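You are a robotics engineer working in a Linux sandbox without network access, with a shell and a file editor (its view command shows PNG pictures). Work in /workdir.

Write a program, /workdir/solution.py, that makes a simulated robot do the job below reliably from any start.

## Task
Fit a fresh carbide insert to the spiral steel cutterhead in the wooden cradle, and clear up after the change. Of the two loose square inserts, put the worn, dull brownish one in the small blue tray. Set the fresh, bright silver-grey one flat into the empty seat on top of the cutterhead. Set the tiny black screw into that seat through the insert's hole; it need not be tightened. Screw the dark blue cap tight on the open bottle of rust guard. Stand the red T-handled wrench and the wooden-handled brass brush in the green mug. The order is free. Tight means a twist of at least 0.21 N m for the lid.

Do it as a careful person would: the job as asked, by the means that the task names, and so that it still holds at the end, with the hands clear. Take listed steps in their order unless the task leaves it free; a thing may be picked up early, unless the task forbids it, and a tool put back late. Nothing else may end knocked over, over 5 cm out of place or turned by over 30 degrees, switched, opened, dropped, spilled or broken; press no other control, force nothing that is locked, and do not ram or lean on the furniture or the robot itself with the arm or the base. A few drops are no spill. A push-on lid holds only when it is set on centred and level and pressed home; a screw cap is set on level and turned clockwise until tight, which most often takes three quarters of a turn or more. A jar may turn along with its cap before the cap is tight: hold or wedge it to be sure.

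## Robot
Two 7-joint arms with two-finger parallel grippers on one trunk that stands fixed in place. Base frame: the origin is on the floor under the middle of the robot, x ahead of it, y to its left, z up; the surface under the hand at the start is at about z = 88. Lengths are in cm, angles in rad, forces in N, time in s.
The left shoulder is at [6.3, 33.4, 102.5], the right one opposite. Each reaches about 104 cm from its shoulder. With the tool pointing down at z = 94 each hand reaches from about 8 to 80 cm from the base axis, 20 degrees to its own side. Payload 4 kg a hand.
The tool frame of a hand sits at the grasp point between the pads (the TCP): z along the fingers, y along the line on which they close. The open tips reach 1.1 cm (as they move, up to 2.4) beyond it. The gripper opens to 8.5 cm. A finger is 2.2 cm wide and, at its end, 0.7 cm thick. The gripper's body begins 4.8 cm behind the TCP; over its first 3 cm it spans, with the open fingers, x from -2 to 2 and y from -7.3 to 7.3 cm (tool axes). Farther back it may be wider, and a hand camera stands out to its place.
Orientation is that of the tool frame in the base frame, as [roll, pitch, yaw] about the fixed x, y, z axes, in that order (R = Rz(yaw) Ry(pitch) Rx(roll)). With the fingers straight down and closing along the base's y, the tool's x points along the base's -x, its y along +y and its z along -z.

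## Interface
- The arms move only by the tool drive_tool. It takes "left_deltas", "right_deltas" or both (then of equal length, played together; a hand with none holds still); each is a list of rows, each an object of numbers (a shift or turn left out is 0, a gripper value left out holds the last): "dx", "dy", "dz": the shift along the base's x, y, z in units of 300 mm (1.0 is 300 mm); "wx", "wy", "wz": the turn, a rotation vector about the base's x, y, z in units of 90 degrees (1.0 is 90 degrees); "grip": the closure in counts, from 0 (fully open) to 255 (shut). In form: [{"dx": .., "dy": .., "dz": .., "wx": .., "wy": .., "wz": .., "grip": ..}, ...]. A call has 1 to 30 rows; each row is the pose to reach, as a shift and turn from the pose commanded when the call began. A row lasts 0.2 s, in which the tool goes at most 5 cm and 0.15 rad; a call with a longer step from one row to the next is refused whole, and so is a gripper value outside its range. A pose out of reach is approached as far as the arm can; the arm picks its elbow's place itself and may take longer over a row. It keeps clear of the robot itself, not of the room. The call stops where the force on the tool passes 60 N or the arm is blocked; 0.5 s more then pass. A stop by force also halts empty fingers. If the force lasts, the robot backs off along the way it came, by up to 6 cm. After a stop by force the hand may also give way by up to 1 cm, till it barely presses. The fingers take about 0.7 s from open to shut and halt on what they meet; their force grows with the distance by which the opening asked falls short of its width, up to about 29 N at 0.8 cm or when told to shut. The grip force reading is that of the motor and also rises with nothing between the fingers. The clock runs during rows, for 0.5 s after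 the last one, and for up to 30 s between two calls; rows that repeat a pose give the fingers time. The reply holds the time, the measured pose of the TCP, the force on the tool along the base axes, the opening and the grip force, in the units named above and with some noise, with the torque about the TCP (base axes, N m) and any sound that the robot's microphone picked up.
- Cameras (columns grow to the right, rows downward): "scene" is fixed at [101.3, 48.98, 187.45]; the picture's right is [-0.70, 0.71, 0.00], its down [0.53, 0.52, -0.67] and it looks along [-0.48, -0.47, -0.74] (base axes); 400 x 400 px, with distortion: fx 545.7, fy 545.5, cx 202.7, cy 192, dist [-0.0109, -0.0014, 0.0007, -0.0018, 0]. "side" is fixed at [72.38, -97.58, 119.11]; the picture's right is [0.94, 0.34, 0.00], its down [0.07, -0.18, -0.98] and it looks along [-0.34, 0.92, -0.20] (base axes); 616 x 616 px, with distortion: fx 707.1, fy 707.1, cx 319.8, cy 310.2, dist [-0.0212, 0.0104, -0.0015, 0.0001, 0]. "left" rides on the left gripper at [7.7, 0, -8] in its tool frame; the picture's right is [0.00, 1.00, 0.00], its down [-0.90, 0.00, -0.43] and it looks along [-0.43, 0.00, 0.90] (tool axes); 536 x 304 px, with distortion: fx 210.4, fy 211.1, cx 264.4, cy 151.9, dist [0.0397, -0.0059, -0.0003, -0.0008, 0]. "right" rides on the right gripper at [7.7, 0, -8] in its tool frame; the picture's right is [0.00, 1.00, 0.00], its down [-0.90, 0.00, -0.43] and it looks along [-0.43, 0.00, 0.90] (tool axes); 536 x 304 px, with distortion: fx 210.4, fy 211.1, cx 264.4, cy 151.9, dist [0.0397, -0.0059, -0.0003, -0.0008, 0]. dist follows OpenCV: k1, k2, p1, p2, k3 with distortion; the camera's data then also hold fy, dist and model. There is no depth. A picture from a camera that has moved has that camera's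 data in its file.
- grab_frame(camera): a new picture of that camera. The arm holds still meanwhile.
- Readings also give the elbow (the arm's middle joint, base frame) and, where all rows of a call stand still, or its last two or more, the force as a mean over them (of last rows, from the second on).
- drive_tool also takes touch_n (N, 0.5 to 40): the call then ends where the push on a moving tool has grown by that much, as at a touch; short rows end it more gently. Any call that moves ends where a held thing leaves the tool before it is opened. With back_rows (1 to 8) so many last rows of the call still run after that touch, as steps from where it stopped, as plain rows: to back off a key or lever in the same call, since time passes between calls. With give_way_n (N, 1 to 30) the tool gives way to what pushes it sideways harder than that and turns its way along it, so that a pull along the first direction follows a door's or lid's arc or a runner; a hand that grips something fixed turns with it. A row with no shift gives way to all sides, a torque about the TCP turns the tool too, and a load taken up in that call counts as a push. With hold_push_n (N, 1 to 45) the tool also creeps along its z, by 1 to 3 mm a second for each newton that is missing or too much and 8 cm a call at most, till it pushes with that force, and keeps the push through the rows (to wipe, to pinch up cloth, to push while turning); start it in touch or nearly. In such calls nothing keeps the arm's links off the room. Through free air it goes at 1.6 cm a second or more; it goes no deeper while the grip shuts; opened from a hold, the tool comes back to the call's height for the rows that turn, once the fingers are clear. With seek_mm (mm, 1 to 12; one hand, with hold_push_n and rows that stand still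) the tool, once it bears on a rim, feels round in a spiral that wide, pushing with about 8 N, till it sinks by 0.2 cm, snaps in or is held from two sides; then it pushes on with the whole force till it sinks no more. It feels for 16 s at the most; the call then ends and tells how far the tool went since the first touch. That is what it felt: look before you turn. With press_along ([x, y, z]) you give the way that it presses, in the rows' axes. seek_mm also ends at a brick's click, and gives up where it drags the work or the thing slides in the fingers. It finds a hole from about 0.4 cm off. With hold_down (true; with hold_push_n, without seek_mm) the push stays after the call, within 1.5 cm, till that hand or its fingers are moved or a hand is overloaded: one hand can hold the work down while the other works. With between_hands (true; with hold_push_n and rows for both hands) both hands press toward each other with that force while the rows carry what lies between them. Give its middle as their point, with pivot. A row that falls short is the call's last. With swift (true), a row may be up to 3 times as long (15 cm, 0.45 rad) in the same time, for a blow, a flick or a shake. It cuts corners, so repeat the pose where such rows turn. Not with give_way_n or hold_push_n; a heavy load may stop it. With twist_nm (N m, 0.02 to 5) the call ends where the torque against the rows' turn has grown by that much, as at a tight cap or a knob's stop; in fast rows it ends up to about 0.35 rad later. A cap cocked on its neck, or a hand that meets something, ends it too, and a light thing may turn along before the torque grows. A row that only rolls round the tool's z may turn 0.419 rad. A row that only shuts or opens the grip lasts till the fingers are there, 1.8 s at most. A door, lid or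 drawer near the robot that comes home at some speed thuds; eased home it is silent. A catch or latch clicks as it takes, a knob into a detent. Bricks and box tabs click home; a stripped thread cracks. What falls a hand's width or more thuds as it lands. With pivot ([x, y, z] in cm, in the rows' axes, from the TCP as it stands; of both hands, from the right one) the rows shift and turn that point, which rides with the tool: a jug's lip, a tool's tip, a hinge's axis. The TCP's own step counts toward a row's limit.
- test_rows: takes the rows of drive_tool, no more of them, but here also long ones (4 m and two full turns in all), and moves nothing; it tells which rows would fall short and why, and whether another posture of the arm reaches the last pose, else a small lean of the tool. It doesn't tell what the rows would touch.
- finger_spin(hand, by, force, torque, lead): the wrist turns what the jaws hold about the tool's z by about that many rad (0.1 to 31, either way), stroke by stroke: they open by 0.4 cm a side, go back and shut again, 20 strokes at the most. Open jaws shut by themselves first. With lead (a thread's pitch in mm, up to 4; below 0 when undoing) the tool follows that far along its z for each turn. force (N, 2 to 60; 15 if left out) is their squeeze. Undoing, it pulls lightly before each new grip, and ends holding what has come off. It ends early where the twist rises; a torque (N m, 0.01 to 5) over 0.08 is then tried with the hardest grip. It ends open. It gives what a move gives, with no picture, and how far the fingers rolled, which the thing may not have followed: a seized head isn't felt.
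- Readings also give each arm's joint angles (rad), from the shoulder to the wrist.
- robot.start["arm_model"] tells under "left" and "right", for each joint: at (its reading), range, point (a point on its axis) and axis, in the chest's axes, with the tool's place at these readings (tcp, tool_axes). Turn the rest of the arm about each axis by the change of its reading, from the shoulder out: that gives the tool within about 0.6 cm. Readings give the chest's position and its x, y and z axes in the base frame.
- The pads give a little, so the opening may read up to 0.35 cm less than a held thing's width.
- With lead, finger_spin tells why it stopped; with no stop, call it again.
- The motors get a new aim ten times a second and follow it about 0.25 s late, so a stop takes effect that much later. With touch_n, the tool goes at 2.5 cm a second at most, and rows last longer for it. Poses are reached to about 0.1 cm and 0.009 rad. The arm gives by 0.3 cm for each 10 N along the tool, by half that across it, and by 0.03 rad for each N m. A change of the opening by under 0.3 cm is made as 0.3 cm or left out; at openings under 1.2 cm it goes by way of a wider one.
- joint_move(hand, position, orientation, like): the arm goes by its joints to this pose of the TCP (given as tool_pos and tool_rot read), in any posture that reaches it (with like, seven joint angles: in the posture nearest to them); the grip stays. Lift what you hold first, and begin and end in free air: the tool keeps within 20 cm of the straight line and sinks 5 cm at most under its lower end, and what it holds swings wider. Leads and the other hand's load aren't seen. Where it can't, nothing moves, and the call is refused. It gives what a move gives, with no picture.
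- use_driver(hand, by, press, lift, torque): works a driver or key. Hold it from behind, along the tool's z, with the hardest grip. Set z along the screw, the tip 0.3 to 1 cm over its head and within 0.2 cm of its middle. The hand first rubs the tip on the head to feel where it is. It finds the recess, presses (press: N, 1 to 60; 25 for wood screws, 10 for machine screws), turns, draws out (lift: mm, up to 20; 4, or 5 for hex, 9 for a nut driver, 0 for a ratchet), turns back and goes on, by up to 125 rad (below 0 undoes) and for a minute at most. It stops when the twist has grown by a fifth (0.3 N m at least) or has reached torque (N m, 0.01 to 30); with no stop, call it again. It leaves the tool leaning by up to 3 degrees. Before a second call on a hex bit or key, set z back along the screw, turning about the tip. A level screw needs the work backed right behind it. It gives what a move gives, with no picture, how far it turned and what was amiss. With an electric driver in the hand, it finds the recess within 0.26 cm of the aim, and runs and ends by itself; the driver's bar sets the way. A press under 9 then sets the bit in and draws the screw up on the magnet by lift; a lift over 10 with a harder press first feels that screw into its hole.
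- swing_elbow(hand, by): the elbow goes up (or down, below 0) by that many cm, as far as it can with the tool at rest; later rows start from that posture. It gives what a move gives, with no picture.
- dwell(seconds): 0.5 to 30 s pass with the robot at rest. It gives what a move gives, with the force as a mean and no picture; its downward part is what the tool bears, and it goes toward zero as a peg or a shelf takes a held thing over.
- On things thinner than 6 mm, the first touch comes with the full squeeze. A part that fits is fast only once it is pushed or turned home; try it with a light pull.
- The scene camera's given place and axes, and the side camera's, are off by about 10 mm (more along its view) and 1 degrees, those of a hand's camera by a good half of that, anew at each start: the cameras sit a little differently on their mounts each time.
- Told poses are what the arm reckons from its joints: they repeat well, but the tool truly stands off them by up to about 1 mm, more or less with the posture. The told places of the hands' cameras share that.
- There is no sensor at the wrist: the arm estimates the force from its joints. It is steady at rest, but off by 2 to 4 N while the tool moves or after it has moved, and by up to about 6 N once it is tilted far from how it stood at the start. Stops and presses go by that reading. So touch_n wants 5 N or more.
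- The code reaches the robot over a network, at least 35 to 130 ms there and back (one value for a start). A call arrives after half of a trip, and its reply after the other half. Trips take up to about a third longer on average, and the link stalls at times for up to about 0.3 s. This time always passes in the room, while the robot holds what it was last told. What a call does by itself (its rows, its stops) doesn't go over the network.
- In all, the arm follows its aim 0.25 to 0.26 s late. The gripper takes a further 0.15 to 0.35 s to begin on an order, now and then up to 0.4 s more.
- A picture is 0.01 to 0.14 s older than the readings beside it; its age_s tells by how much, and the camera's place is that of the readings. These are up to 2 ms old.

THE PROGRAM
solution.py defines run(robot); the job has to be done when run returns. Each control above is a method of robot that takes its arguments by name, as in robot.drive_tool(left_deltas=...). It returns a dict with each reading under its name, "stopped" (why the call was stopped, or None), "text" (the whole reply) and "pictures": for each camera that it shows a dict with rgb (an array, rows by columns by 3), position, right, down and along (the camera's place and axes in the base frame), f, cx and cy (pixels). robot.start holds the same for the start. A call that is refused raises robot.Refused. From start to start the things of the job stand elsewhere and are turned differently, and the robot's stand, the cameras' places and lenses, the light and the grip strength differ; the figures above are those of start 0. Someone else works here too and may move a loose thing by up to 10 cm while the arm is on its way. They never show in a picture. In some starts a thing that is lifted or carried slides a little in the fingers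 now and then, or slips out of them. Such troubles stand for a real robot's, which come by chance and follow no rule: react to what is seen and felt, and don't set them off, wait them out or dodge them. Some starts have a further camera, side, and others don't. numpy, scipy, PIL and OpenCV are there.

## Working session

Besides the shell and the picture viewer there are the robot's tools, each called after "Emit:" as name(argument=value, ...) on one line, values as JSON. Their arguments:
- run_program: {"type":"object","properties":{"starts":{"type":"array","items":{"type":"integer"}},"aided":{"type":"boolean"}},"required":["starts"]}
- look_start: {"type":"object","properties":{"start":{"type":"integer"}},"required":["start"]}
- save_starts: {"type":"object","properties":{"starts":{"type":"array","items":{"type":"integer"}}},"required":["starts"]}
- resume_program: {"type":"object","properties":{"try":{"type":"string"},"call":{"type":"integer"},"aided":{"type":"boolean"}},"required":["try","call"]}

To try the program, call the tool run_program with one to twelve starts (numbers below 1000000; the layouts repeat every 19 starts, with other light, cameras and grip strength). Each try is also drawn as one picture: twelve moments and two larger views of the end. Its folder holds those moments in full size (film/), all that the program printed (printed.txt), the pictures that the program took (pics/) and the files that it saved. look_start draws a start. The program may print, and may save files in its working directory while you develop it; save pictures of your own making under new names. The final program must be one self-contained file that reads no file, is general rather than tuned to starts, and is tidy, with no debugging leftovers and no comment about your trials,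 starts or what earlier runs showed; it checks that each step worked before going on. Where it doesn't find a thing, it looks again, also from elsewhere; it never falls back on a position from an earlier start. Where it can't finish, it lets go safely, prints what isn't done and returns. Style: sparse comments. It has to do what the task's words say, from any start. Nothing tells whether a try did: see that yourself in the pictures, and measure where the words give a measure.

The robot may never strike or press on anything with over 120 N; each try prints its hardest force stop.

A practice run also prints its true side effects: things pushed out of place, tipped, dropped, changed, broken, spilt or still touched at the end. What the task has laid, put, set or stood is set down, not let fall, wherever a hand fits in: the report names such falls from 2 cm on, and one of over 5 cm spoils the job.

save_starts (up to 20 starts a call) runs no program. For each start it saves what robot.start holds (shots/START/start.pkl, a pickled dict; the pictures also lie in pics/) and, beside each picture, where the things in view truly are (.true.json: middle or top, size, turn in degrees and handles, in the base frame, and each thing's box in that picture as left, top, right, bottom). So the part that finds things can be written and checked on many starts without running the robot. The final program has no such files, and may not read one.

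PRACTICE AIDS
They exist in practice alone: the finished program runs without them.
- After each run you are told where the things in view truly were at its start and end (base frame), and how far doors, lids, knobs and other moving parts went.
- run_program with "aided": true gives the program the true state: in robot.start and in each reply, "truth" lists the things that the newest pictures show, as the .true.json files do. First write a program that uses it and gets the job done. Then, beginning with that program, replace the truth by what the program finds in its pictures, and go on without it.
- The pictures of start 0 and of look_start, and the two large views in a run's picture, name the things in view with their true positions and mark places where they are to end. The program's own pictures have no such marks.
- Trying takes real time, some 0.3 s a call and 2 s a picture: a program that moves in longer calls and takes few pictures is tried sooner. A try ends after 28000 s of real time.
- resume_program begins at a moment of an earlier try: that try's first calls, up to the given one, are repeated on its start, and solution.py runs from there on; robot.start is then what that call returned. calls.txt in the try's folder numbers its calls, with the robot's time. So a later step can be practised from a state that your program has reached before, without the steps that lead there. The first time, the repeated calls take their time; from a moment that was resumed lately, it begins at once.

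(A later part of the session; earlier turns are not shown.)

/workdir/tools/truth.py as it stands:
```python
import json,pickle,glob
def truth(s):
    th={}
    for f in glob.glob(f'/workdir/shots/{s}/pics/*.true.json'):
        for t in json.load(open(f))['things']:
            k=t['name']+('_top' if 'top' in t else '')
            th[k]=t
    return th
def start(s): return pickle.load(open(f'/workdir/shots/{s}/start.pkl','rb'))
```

View /workdir/start0/pics/000_scene.png

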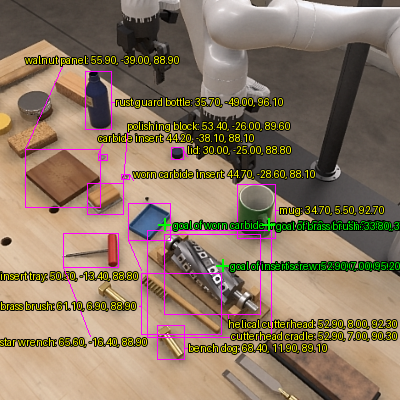

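```bash
cd /workdir; cat > tools/t3.py <<'E'
from truth import *
N=['worn carbide insert','carbide insert','insert screw','insert tray','top insert seat_top','lid','rust guard bottle','mug','star wrench','brass brush']
print(N)
for s in range(19):
    t=truth(s)
    o=[]
    for n in N:
        if n in t:
            c=t[n].get('centre',t[n].get('top')); o.append('%5.1f %5.1f %4d'%(c[0],c[1],t[n]['yaw']))
        else: o.append('   -     -     -')
    print('%2d'%s,'|'.join(o))
E
cd tools; python3 t3.py; ls ../runs/005_start1 | head; ls ../runs/011_start0 ../runs/016_start0 | head -80
```

```text
['worn carbide insert', 'carbide insert', 'insert screw', 'insert tray', 'top insert seat_top', 'lid', 'rust guard bottle', 'mug', 'star wrench', 'brass brush']
 0  44.7 -28.6   27| 44.2 -38.1   96| 46.1 -19.1  156| 50.5 -13.4 -170| 52.9   7.0 -108| 30.0 -25.0  -90| 35.7 -49.0   50| 34.7   5.5   60| 65.6 -16.4 -129| 61.1   6.9  -87
 1  28.7 -27.8  154| 29.6 -10.8   68| 28.8  25.2 -129| 34.5  -3.0  115| 52.9  12.0 -108| 30.0 -20.0  -90| 44.6 -24.7  -12| 39.4  45.4   47| 80.0 -13.2  -78| 61.1  11.9  -87
 2  31.0  19.6  140| 39.9 -11.5   64| 50.4   2.4   20| 52.1  -3.2  179| 52.9  22.0 -108| 30.0 -10.0  -90| 26.3 -17.6  -30| 31.0  12.2 -179| 78.1  -0.1  164| 61.1  21.9  -87
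 3  37.2 -33.9 -165| 46.1 -25.9   54| 44.0  15.2   19| 48.5 -15.0   -1| 52.9   7.0 -108| 30.0 -25.0  -90| 37.3 -47.3  -96| 34.1  25.6  -98| 76.0 -16.7 -111| 61.1   6.9  -87
 4  33.7   5.4   66| 40.5 -26.4  -25| 32.3  20.2  158| 24.9   3.7 -116| 47.9  17.0 -108| 25.0 -15.0  -90| 22.4 -30.3  144|   -     -     -| 70.5  -6.0  -12| 56.1  16.9  -87
 5  41.7 -23.2   82| 58.0 -17.4  152| 34.3 -30.5   27| 43.5 -13.9  -86| 52.9   2.0 -108| 30.0 -30.0  -90| 33.7 -40.1   55| 30.0  32.1  -11| 72.7 -23.3  159| 61.1   1.9  -87
 6  39.3 -25.0  -77| 38.4  -9.9   54| 44.9   1.2 -106| 37.5  -1.6 -176| 52.9  12.0 -108| 30.0 -20.0  -90| 43.2 -18.6  169| 33.1  27.5  -21| 68.8  -8.9  -93| 61.1  11.9  -87
 7  41.1 -16.0   37| 31.8 -25.5  105| 27.4  20.0  -58| 67.3 -18.7 -171| 52.9  12.0 -108| 30.0 -20.0  -90| 49.2  -7.0  -75| 28.2   8.8  -43| 64.0  -9.0  -90| 61.1  11.9  -87
 8  26.6 -34.0   68| 40.8 -31.0  167| 37.0  -9.1   65| 67.3 -27.3  -40| 47.9   7.0 -108| 25.0 -25.0  -90| 28.9 -11.7 -124| 25.6   3.8   80| 77.7  -3.2  -69| 56.1   6.9  -87
 9  25.4 -27.8   76| 51.4  -9.6   -1| 36.2 -16.3  -99| 43.6  -7.6   96| 52.9   7.0 -108| 30.0 -25.0  -90| 26.1 -34.7   32| 38.3  28.8  123| 70.7 -24.1   44| 61.1   6.9  -87
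10  21.6   8.5   54| 25.7   6.1   17| 27.6  14.7  175| 36.6 -14.5  -20| 47.9  12.0 -108| 25.0 -20.0  -90| 25.1  -8.3 -158| 27.2  41.2   -8| 60.0 -13.4   13| 56.1  11.9  -87
11  39.8  -5.7  -79| 41.0  -9.5  176| 48.4  -4.0    1| 59.5  -6.9  148| 47.9  17.0 -108| 25.0 -15.0  -90| 27.4 -37.8 -112| 31.6  32.0 -110| 76.7 -12.3  -73| 56.1  16.9  -87
12  26.7 -10.4   45| 50.5  -8.4   64| 42.9 -14.9  164| 43.4 -29.2 -123| 52.9  12.0 -108| 30.0 -20.0  -90| 41.9 -41.7  177| 31.5  27.5   41| 78.1 -21.3  -91| 61.1  11.9  -87
13  31.6  -6.3   89| 29.1 -11.7   82| 41.4  11.0  -79| 71.2 -30.9  -45| 52.9   7.0 -108| 30.0 -25.0  -90| 27.0 -35.4 -160| 35.0  29.0   17| 83.0 -13.6  180| 61.1   6.9  -87
14  33.8  -7.9  175| 35.0 -37.5   43| 31.8  -8.9 -147| 50.5 -13.9 -169| 52.9   7.0 -108| 30.0 -25.0  -90| 36.3 -48.8  -80| 35.0  25.3 -172| 70.7 -23.6   22| 61.1   6.9  -87
15  44.0   1.8   38| 41.7   3.5   45| 40.4 -10.0  128| 31.3  -8.2  159| 52.9  12.0 -108| 30.0 -20.0  -90| 39.4 -42.6  -51|   -     -     -| 69.3 -19.4   65| 61.1  11.9  -87
16  26.6  -7.3 -178| 35.0 -19.6   84| 44.0  -1.4 -109| 43.6 -12.1   94| 52.9   7.0 -108| 30.0 -25.0  -90| 25.0 -40.1    8| 34.0  26.1   33| 64.2 -18.6 -163| 61.1   6.9  -87
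17  39.5   3.2  137| 52.3 -31.6 -131| 29.6  13.8 -162| 48.6 -11.0   66| 57.9  12.0 -108| 35.0 -20.0  -90| 39.6 -33.2  -13| 31.8  27.9   99| 78.6 -17.7  146| 66.1  11.9  -87
18  47.2 -24.6  -91| 27.6 -11.9   82| 25.4  20.3   74| 39.7  -7.9   86| 52.9  12.0 -108| 30.0 -20.0  -90| 48.5  -8.8   70| 35.5  16.0   -3| 66.5 -15.2   85| 61.1  11.9  -87
calls.txt
film
film.png
pics
printed.txt
solution.py
views.pkl
../runs/011_start0:
calls.txt
film
film.png
log.txt
pics
printed.txt
solution.py
v_c0.png
v_c1.png
v_c2.png
v_c3.png
v_c4.png
v_c5.png
v_c60.png
v_c61.png
v_c62.png
v_c63.png
v_c64.png
v_c65.png
v_i3.png
v_s0.png
v_s1.png
v_s4.png
v_s5.png
v_s6.png
v_w0.png
v_w1.png
v_w2.png
v_w3.png
v_w4.png
v_w5.png
v_w6.png
v_w7.png
v_w8.png
views.pkl

../runs/016_start0:
calls.txt
film
film.png
log.txt
pics
printed.txt
solution.py
v_i3.png
v_s0.png
v_s1.png
v_s4.png
v_s5.png
v_s6.png
v_w0.png
v_w1.png
v_w2.png
v_w3.png
v_w4.png
v_w5.png
v_w6.png
v_w7.png
v_w8.png
v_w9.png
views.pkl
```

```bash
cd /workdir; python3 tools/mont.py view/a.png 2 1.5 runs/011_start0/v_i3.png runs/011_start0/v_s0.png runs/011_start0/v_s5.png runs/011_start0/v_s6.png 2>&1 | tail -3; cat tools/mont.py; ls view
```

```text
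import sys,cv2,numpy as np
# usage: mont.py out cols scale [crop x0,y0,x1,y1] files...
a=sys.argv[1:]
out,cols,sc=a[0],int(a[1]),float(a[2]);a=a[3:]
crop=None
if ',' in a[0]: crop=list(map(int,a[0].split(',')));a=a[1:]
ims=[]
for f in a:
    i=cv2.imread(f)
    if crop: i=i[crop[1]:crop[3],crop[0]:crop[2]]
    i=cv2.resize(i,None,fx=sc,fy=sc,interpolation=cv2.INTER_CUBIC if sc>1 else cv2.INTER_AREA)
    cv2.putText(i,'/'.join(f.split('/')[1:])[-40:],(2,12),0,0.42,(255,255,0),1)
    ims.append(i)
H=max(i.shape[0] for i in ims);W=max(i.shape[1] for i in ims)
ims=[cv2.copyMakeBorder(i,0,H-i.shape[0],0,W-i.shape[1],0) for i in ims]
while len(ims)%cols: ims.append(np.zeros_like(ims[0]))
cv2.imwrite(out,np.vstack([np.hstack(ims[i:i+cols]) for i in range(0,len(ims),cols)]))
a.png
b.png
sc_a.png
sc_b.png
```

View /workdir/view/a.png

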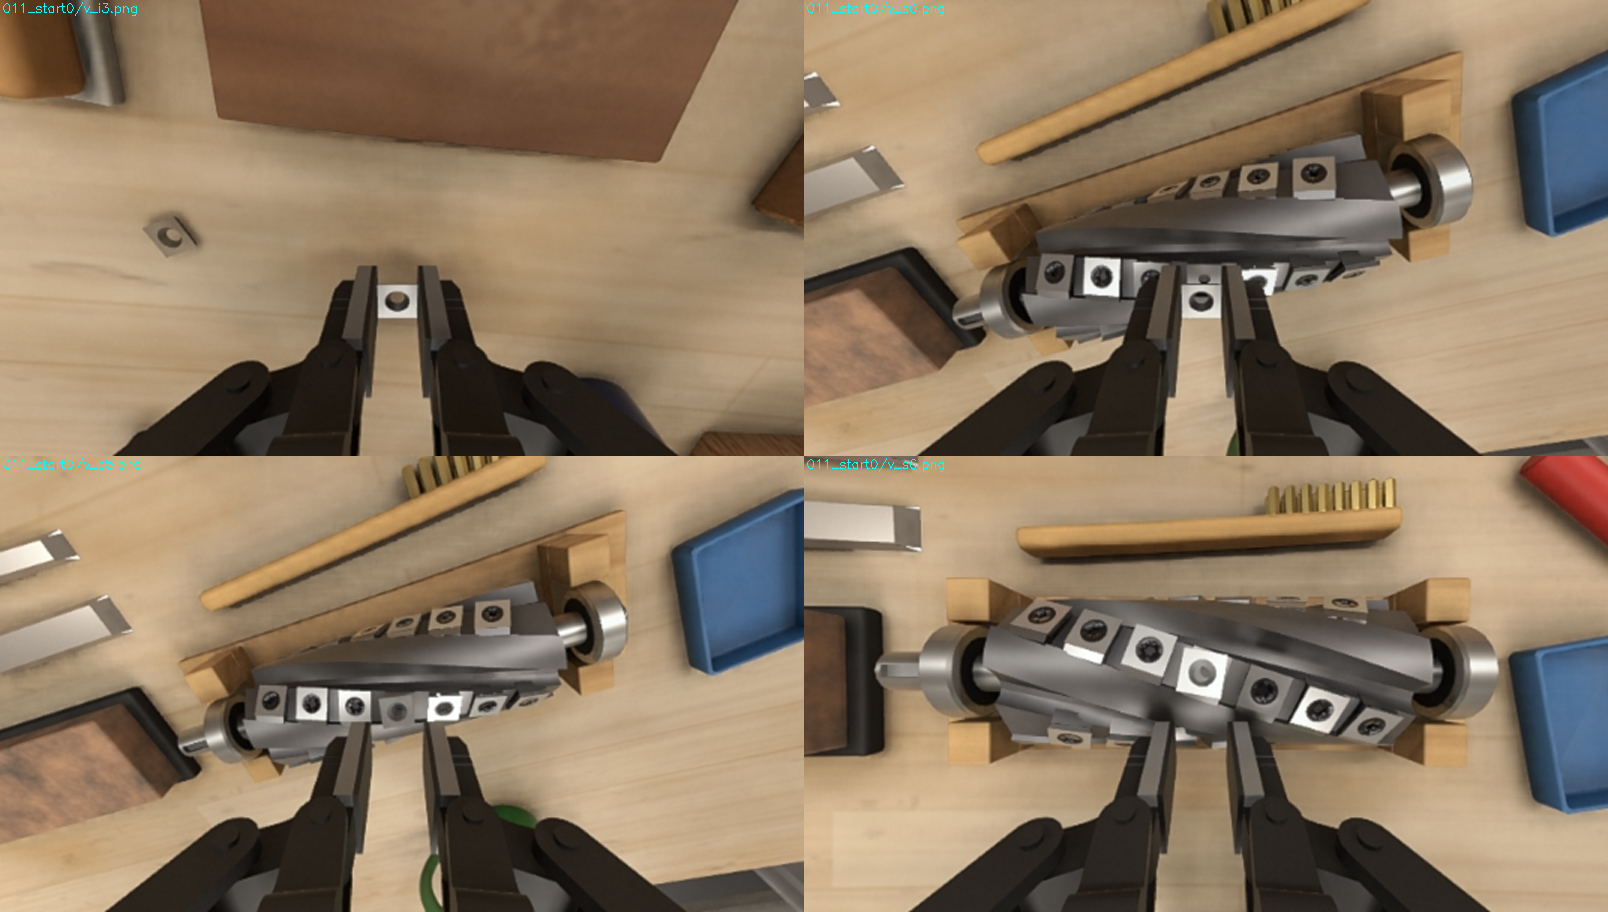

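```bash
cd /workdir; cat runs/017_start0/log.txt | tail -30; cat old/src1/b_arm.py | sed -n 1,40p; cat old/src1/x_collect.py; cat runs/017_start0/printed.txt | tail -20
```

```text
seat across -0.16 along -0.06 z 98.32 0.67 0.1 [ 1.1 -0.8  0.6]
   # 80 drive_tool 111.8 ["stopped in row 8 (right hand): the force on the tool changed by as much as was asked; the commanded pose now lies on the row's line, as far along as the tool got"]
seat across -0.14 along 0.07 z 98.32 0.67 0.0 [0.4 0.8 1.5]
  truth insert screw {'centre': [53.0, 7.0, 95.6], 'yaw': 71.0, 'tilt': 0, 'foot_top_z': [95.2, 96.0]}
   # 85 drive_tool 116.4 ["stopped in row 7 (right hand): the force on the tool changed by as much as was asked; the commanded pose now lies on the row's line, as far along as the tool got"]
seat across -0.03 along -0.13 z 98.34 0.67 0.1 [0.5 1.1 0.4]
   # 89 drive_tool 121.3 ["stopped in row 8 (right hand): the force on the tool changed by as much as was asked; the commanded pose now lies on the row's line, as far along as the tool got"]
seat across -0.07 along 0.18 z 98.32 0.67 0.1 [0.3 0.  1.4]
   # 93 drive_tool 126.3 ["stopped in row 9 (right hand): the force on the tool changed by as much as was asked; the commanded pose now lies on the row's line, as far along as the tool got"]
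seat across 0.14 along -0.10 z 98.32 0.63 0.0 [-0.4 -1.6  1.6]
   # 97 drive_tool 131.1 ["stopped in row 8 (right hand): the force on the tool changed by as much as was asked; the commanded pose now lies on the row's line, as far along as the tool got"]
seat across 0.06 along 0.18 z 98.33 0.67 0.0 [-1.1 -1.2 -0.8]
   # 101 drive_tool 135.6 ["stopped in row 7 (right hand): the force on the tool changed by as much as was asked; the commanded pose now lies on the row's line, as far along as the tool got"]
seat across 0.17 along -0.05 z 98.29 0.67 0.2 [ 1.2  0.3 -0.1]
  truth insert screw {'centre': [53.0, 7.0, 95.6], 'yaw': 71.0, 'tilt': 0, 'foot_top_z': [95.2, 96.0]}
   # 106 drive_tool 140.5 ["stopped in row 7 (right hand): the force on the tool changed by as much as was asked; the commanded pose now lies on the row's line, as far along as the tool got"]
seat across 0.19 along 0.04 z 98.29 0.67 0.1 [ 0.9 -0.6 -0.5]
   # 110 drive_tool 145.1 ["stopped in row 7 (right hand): the force on the tool changed by as much as was asked; the commanded pose now lies on the row's line, as far along as the tool got"]
seat across -0.14 along -0.10 z 98.33 0.63 0.0 [-0.9 -1.2  0.1]
   # 114 drive_tool 149.6 ["stopped in row 6 (right hand): the force on the tool changed by as much as was asked; the commanded pose now lies on the row's line, as far along as the tool got"]
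seat across -0.16 along 0.10 z 98.33 0.67 0.0 [ 0.7 -0.5 -0.1]
   # 118 drive_tool 155.4 ["stopped in row 12 (right hand): the force on the tool changed by as much as was asked; the commanded pose now lies on the row's line, as far along as the tool got"]
seat across 0.13 along -0.11 z 98.33 0.63 0.1 [ 0.7 -0.4 -0.2]
   # 122 drive_tool 160.2 ["stopped in row 8 (right hand): the force on the tool changed by as much as was asked; the commanded pose now lies on the row's line, as far along as the tool got"]
seat across 0.11 along 0.10 z 98.31 0.67 0.0 [ 2.  -0.5 -0.1]
  truth insert screw {'centre': [53.0, 7.0, 95.6], 'yaw': 71.0, 'tilt': 0, 'foot_top_z': [95.2, 96.0]}
   # 127 drive_tool 180.2 ['the right tool went since the first touch: [-0.17, -0.09, 0.0]']
seek #127 [53.15  6.76 98.28] [-3.13 -0.   -0.33] F [3.6 2.8 4.4] T [0.08 0.13 0.22] open 0.71 1.6
  truth insert screw {'centre': [52.9, 7.0, 95.6], 'yaw': 80.0, 'tilt': 1, 'foot_top_z': [95.2, 96.0]}
  truth top insert seat_top {'yaw': -108.0}


class Arm:
    """Motion of one arm and its gripper."""

    def __init__(self, cell, side):
        self.cell, self.side = cell, side
        self.chain = Chain(cell.state, side)
        self.aim = self.pose
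        start = View(cell.state["pictures"][side])
        p, R = self.pose
        self.mount = R.T @ (start.position - p), Rotation.from_matrix(R.T @ start.axes).as_matrix()

    def read(self, name):
        return np.array(self.cell.state[f"{self.side}_{name}"], float)

    @property
    def pose(self):
        return self.read("tool_pos"), Rotation.from_euler("xyz", self.read("tool_rot")).as_matrix()

    @property
    def opening(self):
        return float(self.read("opening"))

    def play(self, poses, width=None, **options):
        """Drive through poses; returns why the arm stopped, or None."""
        for first in range(0, len(poses), 30):
            part, (p0, R0) = poses[first:first + 30], self.aim
            rows = [dict(zip(("dx", "dy", "dz", "wx", "wy", "wz"),
                             np.r_[(p - p0) / 30, turn_vector(R @ R0.T) / (PI / 2)].tolist())) for p, R in part]
            if width is not None:
                for row in rows:
                    row["grip"] = float(np.clip(255 * (1 - width / SHUT), 0, 255))
            reply = self.cell.call("drive_tool", **{f"{self.side}_deltas": rows}, **options)
            self.aim = part[-1]
            short = "out of reach" in reply["text"]
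            if reply["stopped"] or short or norm(self.pose[0] - self.aim[0]) > 0.6:
                self.aim = self.pose
                return reply["stopped"] or "short"
        return None
import pickle
class Cell:
    def __init__(self, robot):
        self.robot, self.state = robot, dict(robot.start)
        self.truth={}
        self.note(robot.start)
    def note(self,r):
        for t in r.get('truth') or []: self.truth[t['name']+('_top' if 'top' in t else '')]=t
    def call(self, name, **arguments):
        reply = getattr(self.robot, name)(**arguments)
        self.note(reply)
        if "time_s" in reply:
            self.state.update(reply)
            odd=[l for l in reply['text'].split('\n') if not l.startswith(('left','right','chest','time_s')) or 'reach' in l]
            if odd: print(name,reply['time_s'],odd)
        return reply

def run(robot):
    cell=Cell(robot)
    arms={s:Arm(cell,s) for s in ('left','right')}
    out=[]
    def snap(arm,tag):
        v=arm.look(); out.append(dict(tag=tag,**v.__dict__))
    for s,a in arms.items():
        snap(a,'start')
        a.line(at_height(a.aim[0],120))
    R=math.radians
    arms['left'].leap(np.array([28,58,120.]),attitude(R(45)))
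    for s,sg in (('right',-1),('left',1)):
        a=arms[s]
        plan=[(30,34,-10,25),(48,36,20,25),(66,28,0,25),(68,8,-30,28),(46,10,-60,15),(32,6,-100,20),(36,22,-10,0)]
        for i,(x,y,yw,ln) in enumerate(plan):
            goal=a.eye_pose([x,y*sg,121],attitude(R(yw)*sg,R(ln)))
            if i==0:
                a.leap(goal[0]+[0,0,6],goal[1])
            path,sl=a.route([goal])
            qp=a.chain.follow(a.read('joint angles'),path)[0]
            st=a.play(path+path[-1:])
            print(s,i,st,round(sl,2),round(a.chain.comfort(*goal),2),'pred',np.round(qp,2),'got',a.read('joint angles'),'tidy',np.round(a.chain.posture(*goal),2),np.round(a.pose[0]-goal[0],2))
            snap(a,f'survey{i}')
        a.grip(2.2); snap(a,'g22')
        a.grip(0); snap(a,'g0')
        a.grip(SHUT)
        path,sl=a.route([(np.array([28,58*sg,120.]),attitude(R(45)*sg))])
        print('park',sl,a.play(path),a.read('joint angles'))
    pickle.dump((out,cell.truth),open('views.pkl','wb'))
```

```bash
cd /workdir; df -h . | tail -1; python3 - <<'E'
import sys; sys.path.insert(0,'tools')
from truth import *
import collections
c=collections.Counter()
for s in range(19):
    t=truth(s)
    for n,v in t.items(): c[(n,tuple(v['size']),v.get('tilt'),tuple(v.get('foot_top_z',())))]+=1
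for k,v in sorted(c.items(),key=str): print(v,k)
E
python3 tools/mont.py view/a.png 2 1.2 runs/016_start0/v_s0.png runs/016_start0/v_s5.png runs/016_start0/v_w0.png runs/016_start0/v_w3.png runs/016_start0/v_w4.png runs/016_start0/v_w7.png runs/011_start0/v_c3.png runs/011_start0/v_c4.png
```

```text
/dev/vda        252G  1.8G   80G   3% /
1 ('beech blank', (12.0, 6.0, 4.0), 0, (88.0, 92.0))
10 ('bench dog', (2.5, 2.5, 6.4), 86, (87.7, 90.6))
19 ('brass brush', (20.0, 1.8, 2.6), 90, (88.0, 89.8))
19 ('carbide insert', (1.5, 1.5, 0.2), 0, (88.0, 88.2))
19 ('cutterhead cradle', (28.0, 8.4, 4.6), 0, (88.0, 92.6))
19 ('helical cutterhead', (25.0, 6.6, 6.5), 0, (89.1, 95.6))
19 ('insert screw', (1.0, 1.0, 0.8), 0, (88.0, 88.8))
19 ('insert tray', (8.5, 6.0, 1.6), 0, (88.0, 89.6))
19 ('lid', (3.0, 3.0, 1.6), 0, (88.0, 89.6))
17 ('mug', (11.6, 7.8, 9.5), 0, (88.0, 97.5))
19 ('mug_top', (5.1, 5.1), None, ())
19 ('polishing block', (7.0, 5.0, 3.2), 0, (88.0, 91.2))
19 ('rust guard bottle', (5.8, 5.8, 16.3), 0, (88.0, 104.3))
5 ('sanding block', (11.0, 6.2, 3.0), 0, (88.0, 91.0))
19 ('star wrench', (8.0, 12.0, 2.0), 1, (87.8, 90.0))
19 ('top insert seat_top', (1.7, 1.7), None, ())
14 ('walnut panel', (14.0, 12.0, 1.8), 0, (88.0, 89.8))
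4 ('waterstone', (22.0, 8.0, 3.6), 0, (88.0, 91.6))
19 ('worn carbide insert', (1.5, 1.5, 0.2), 0, (88.0, 88.2))
```

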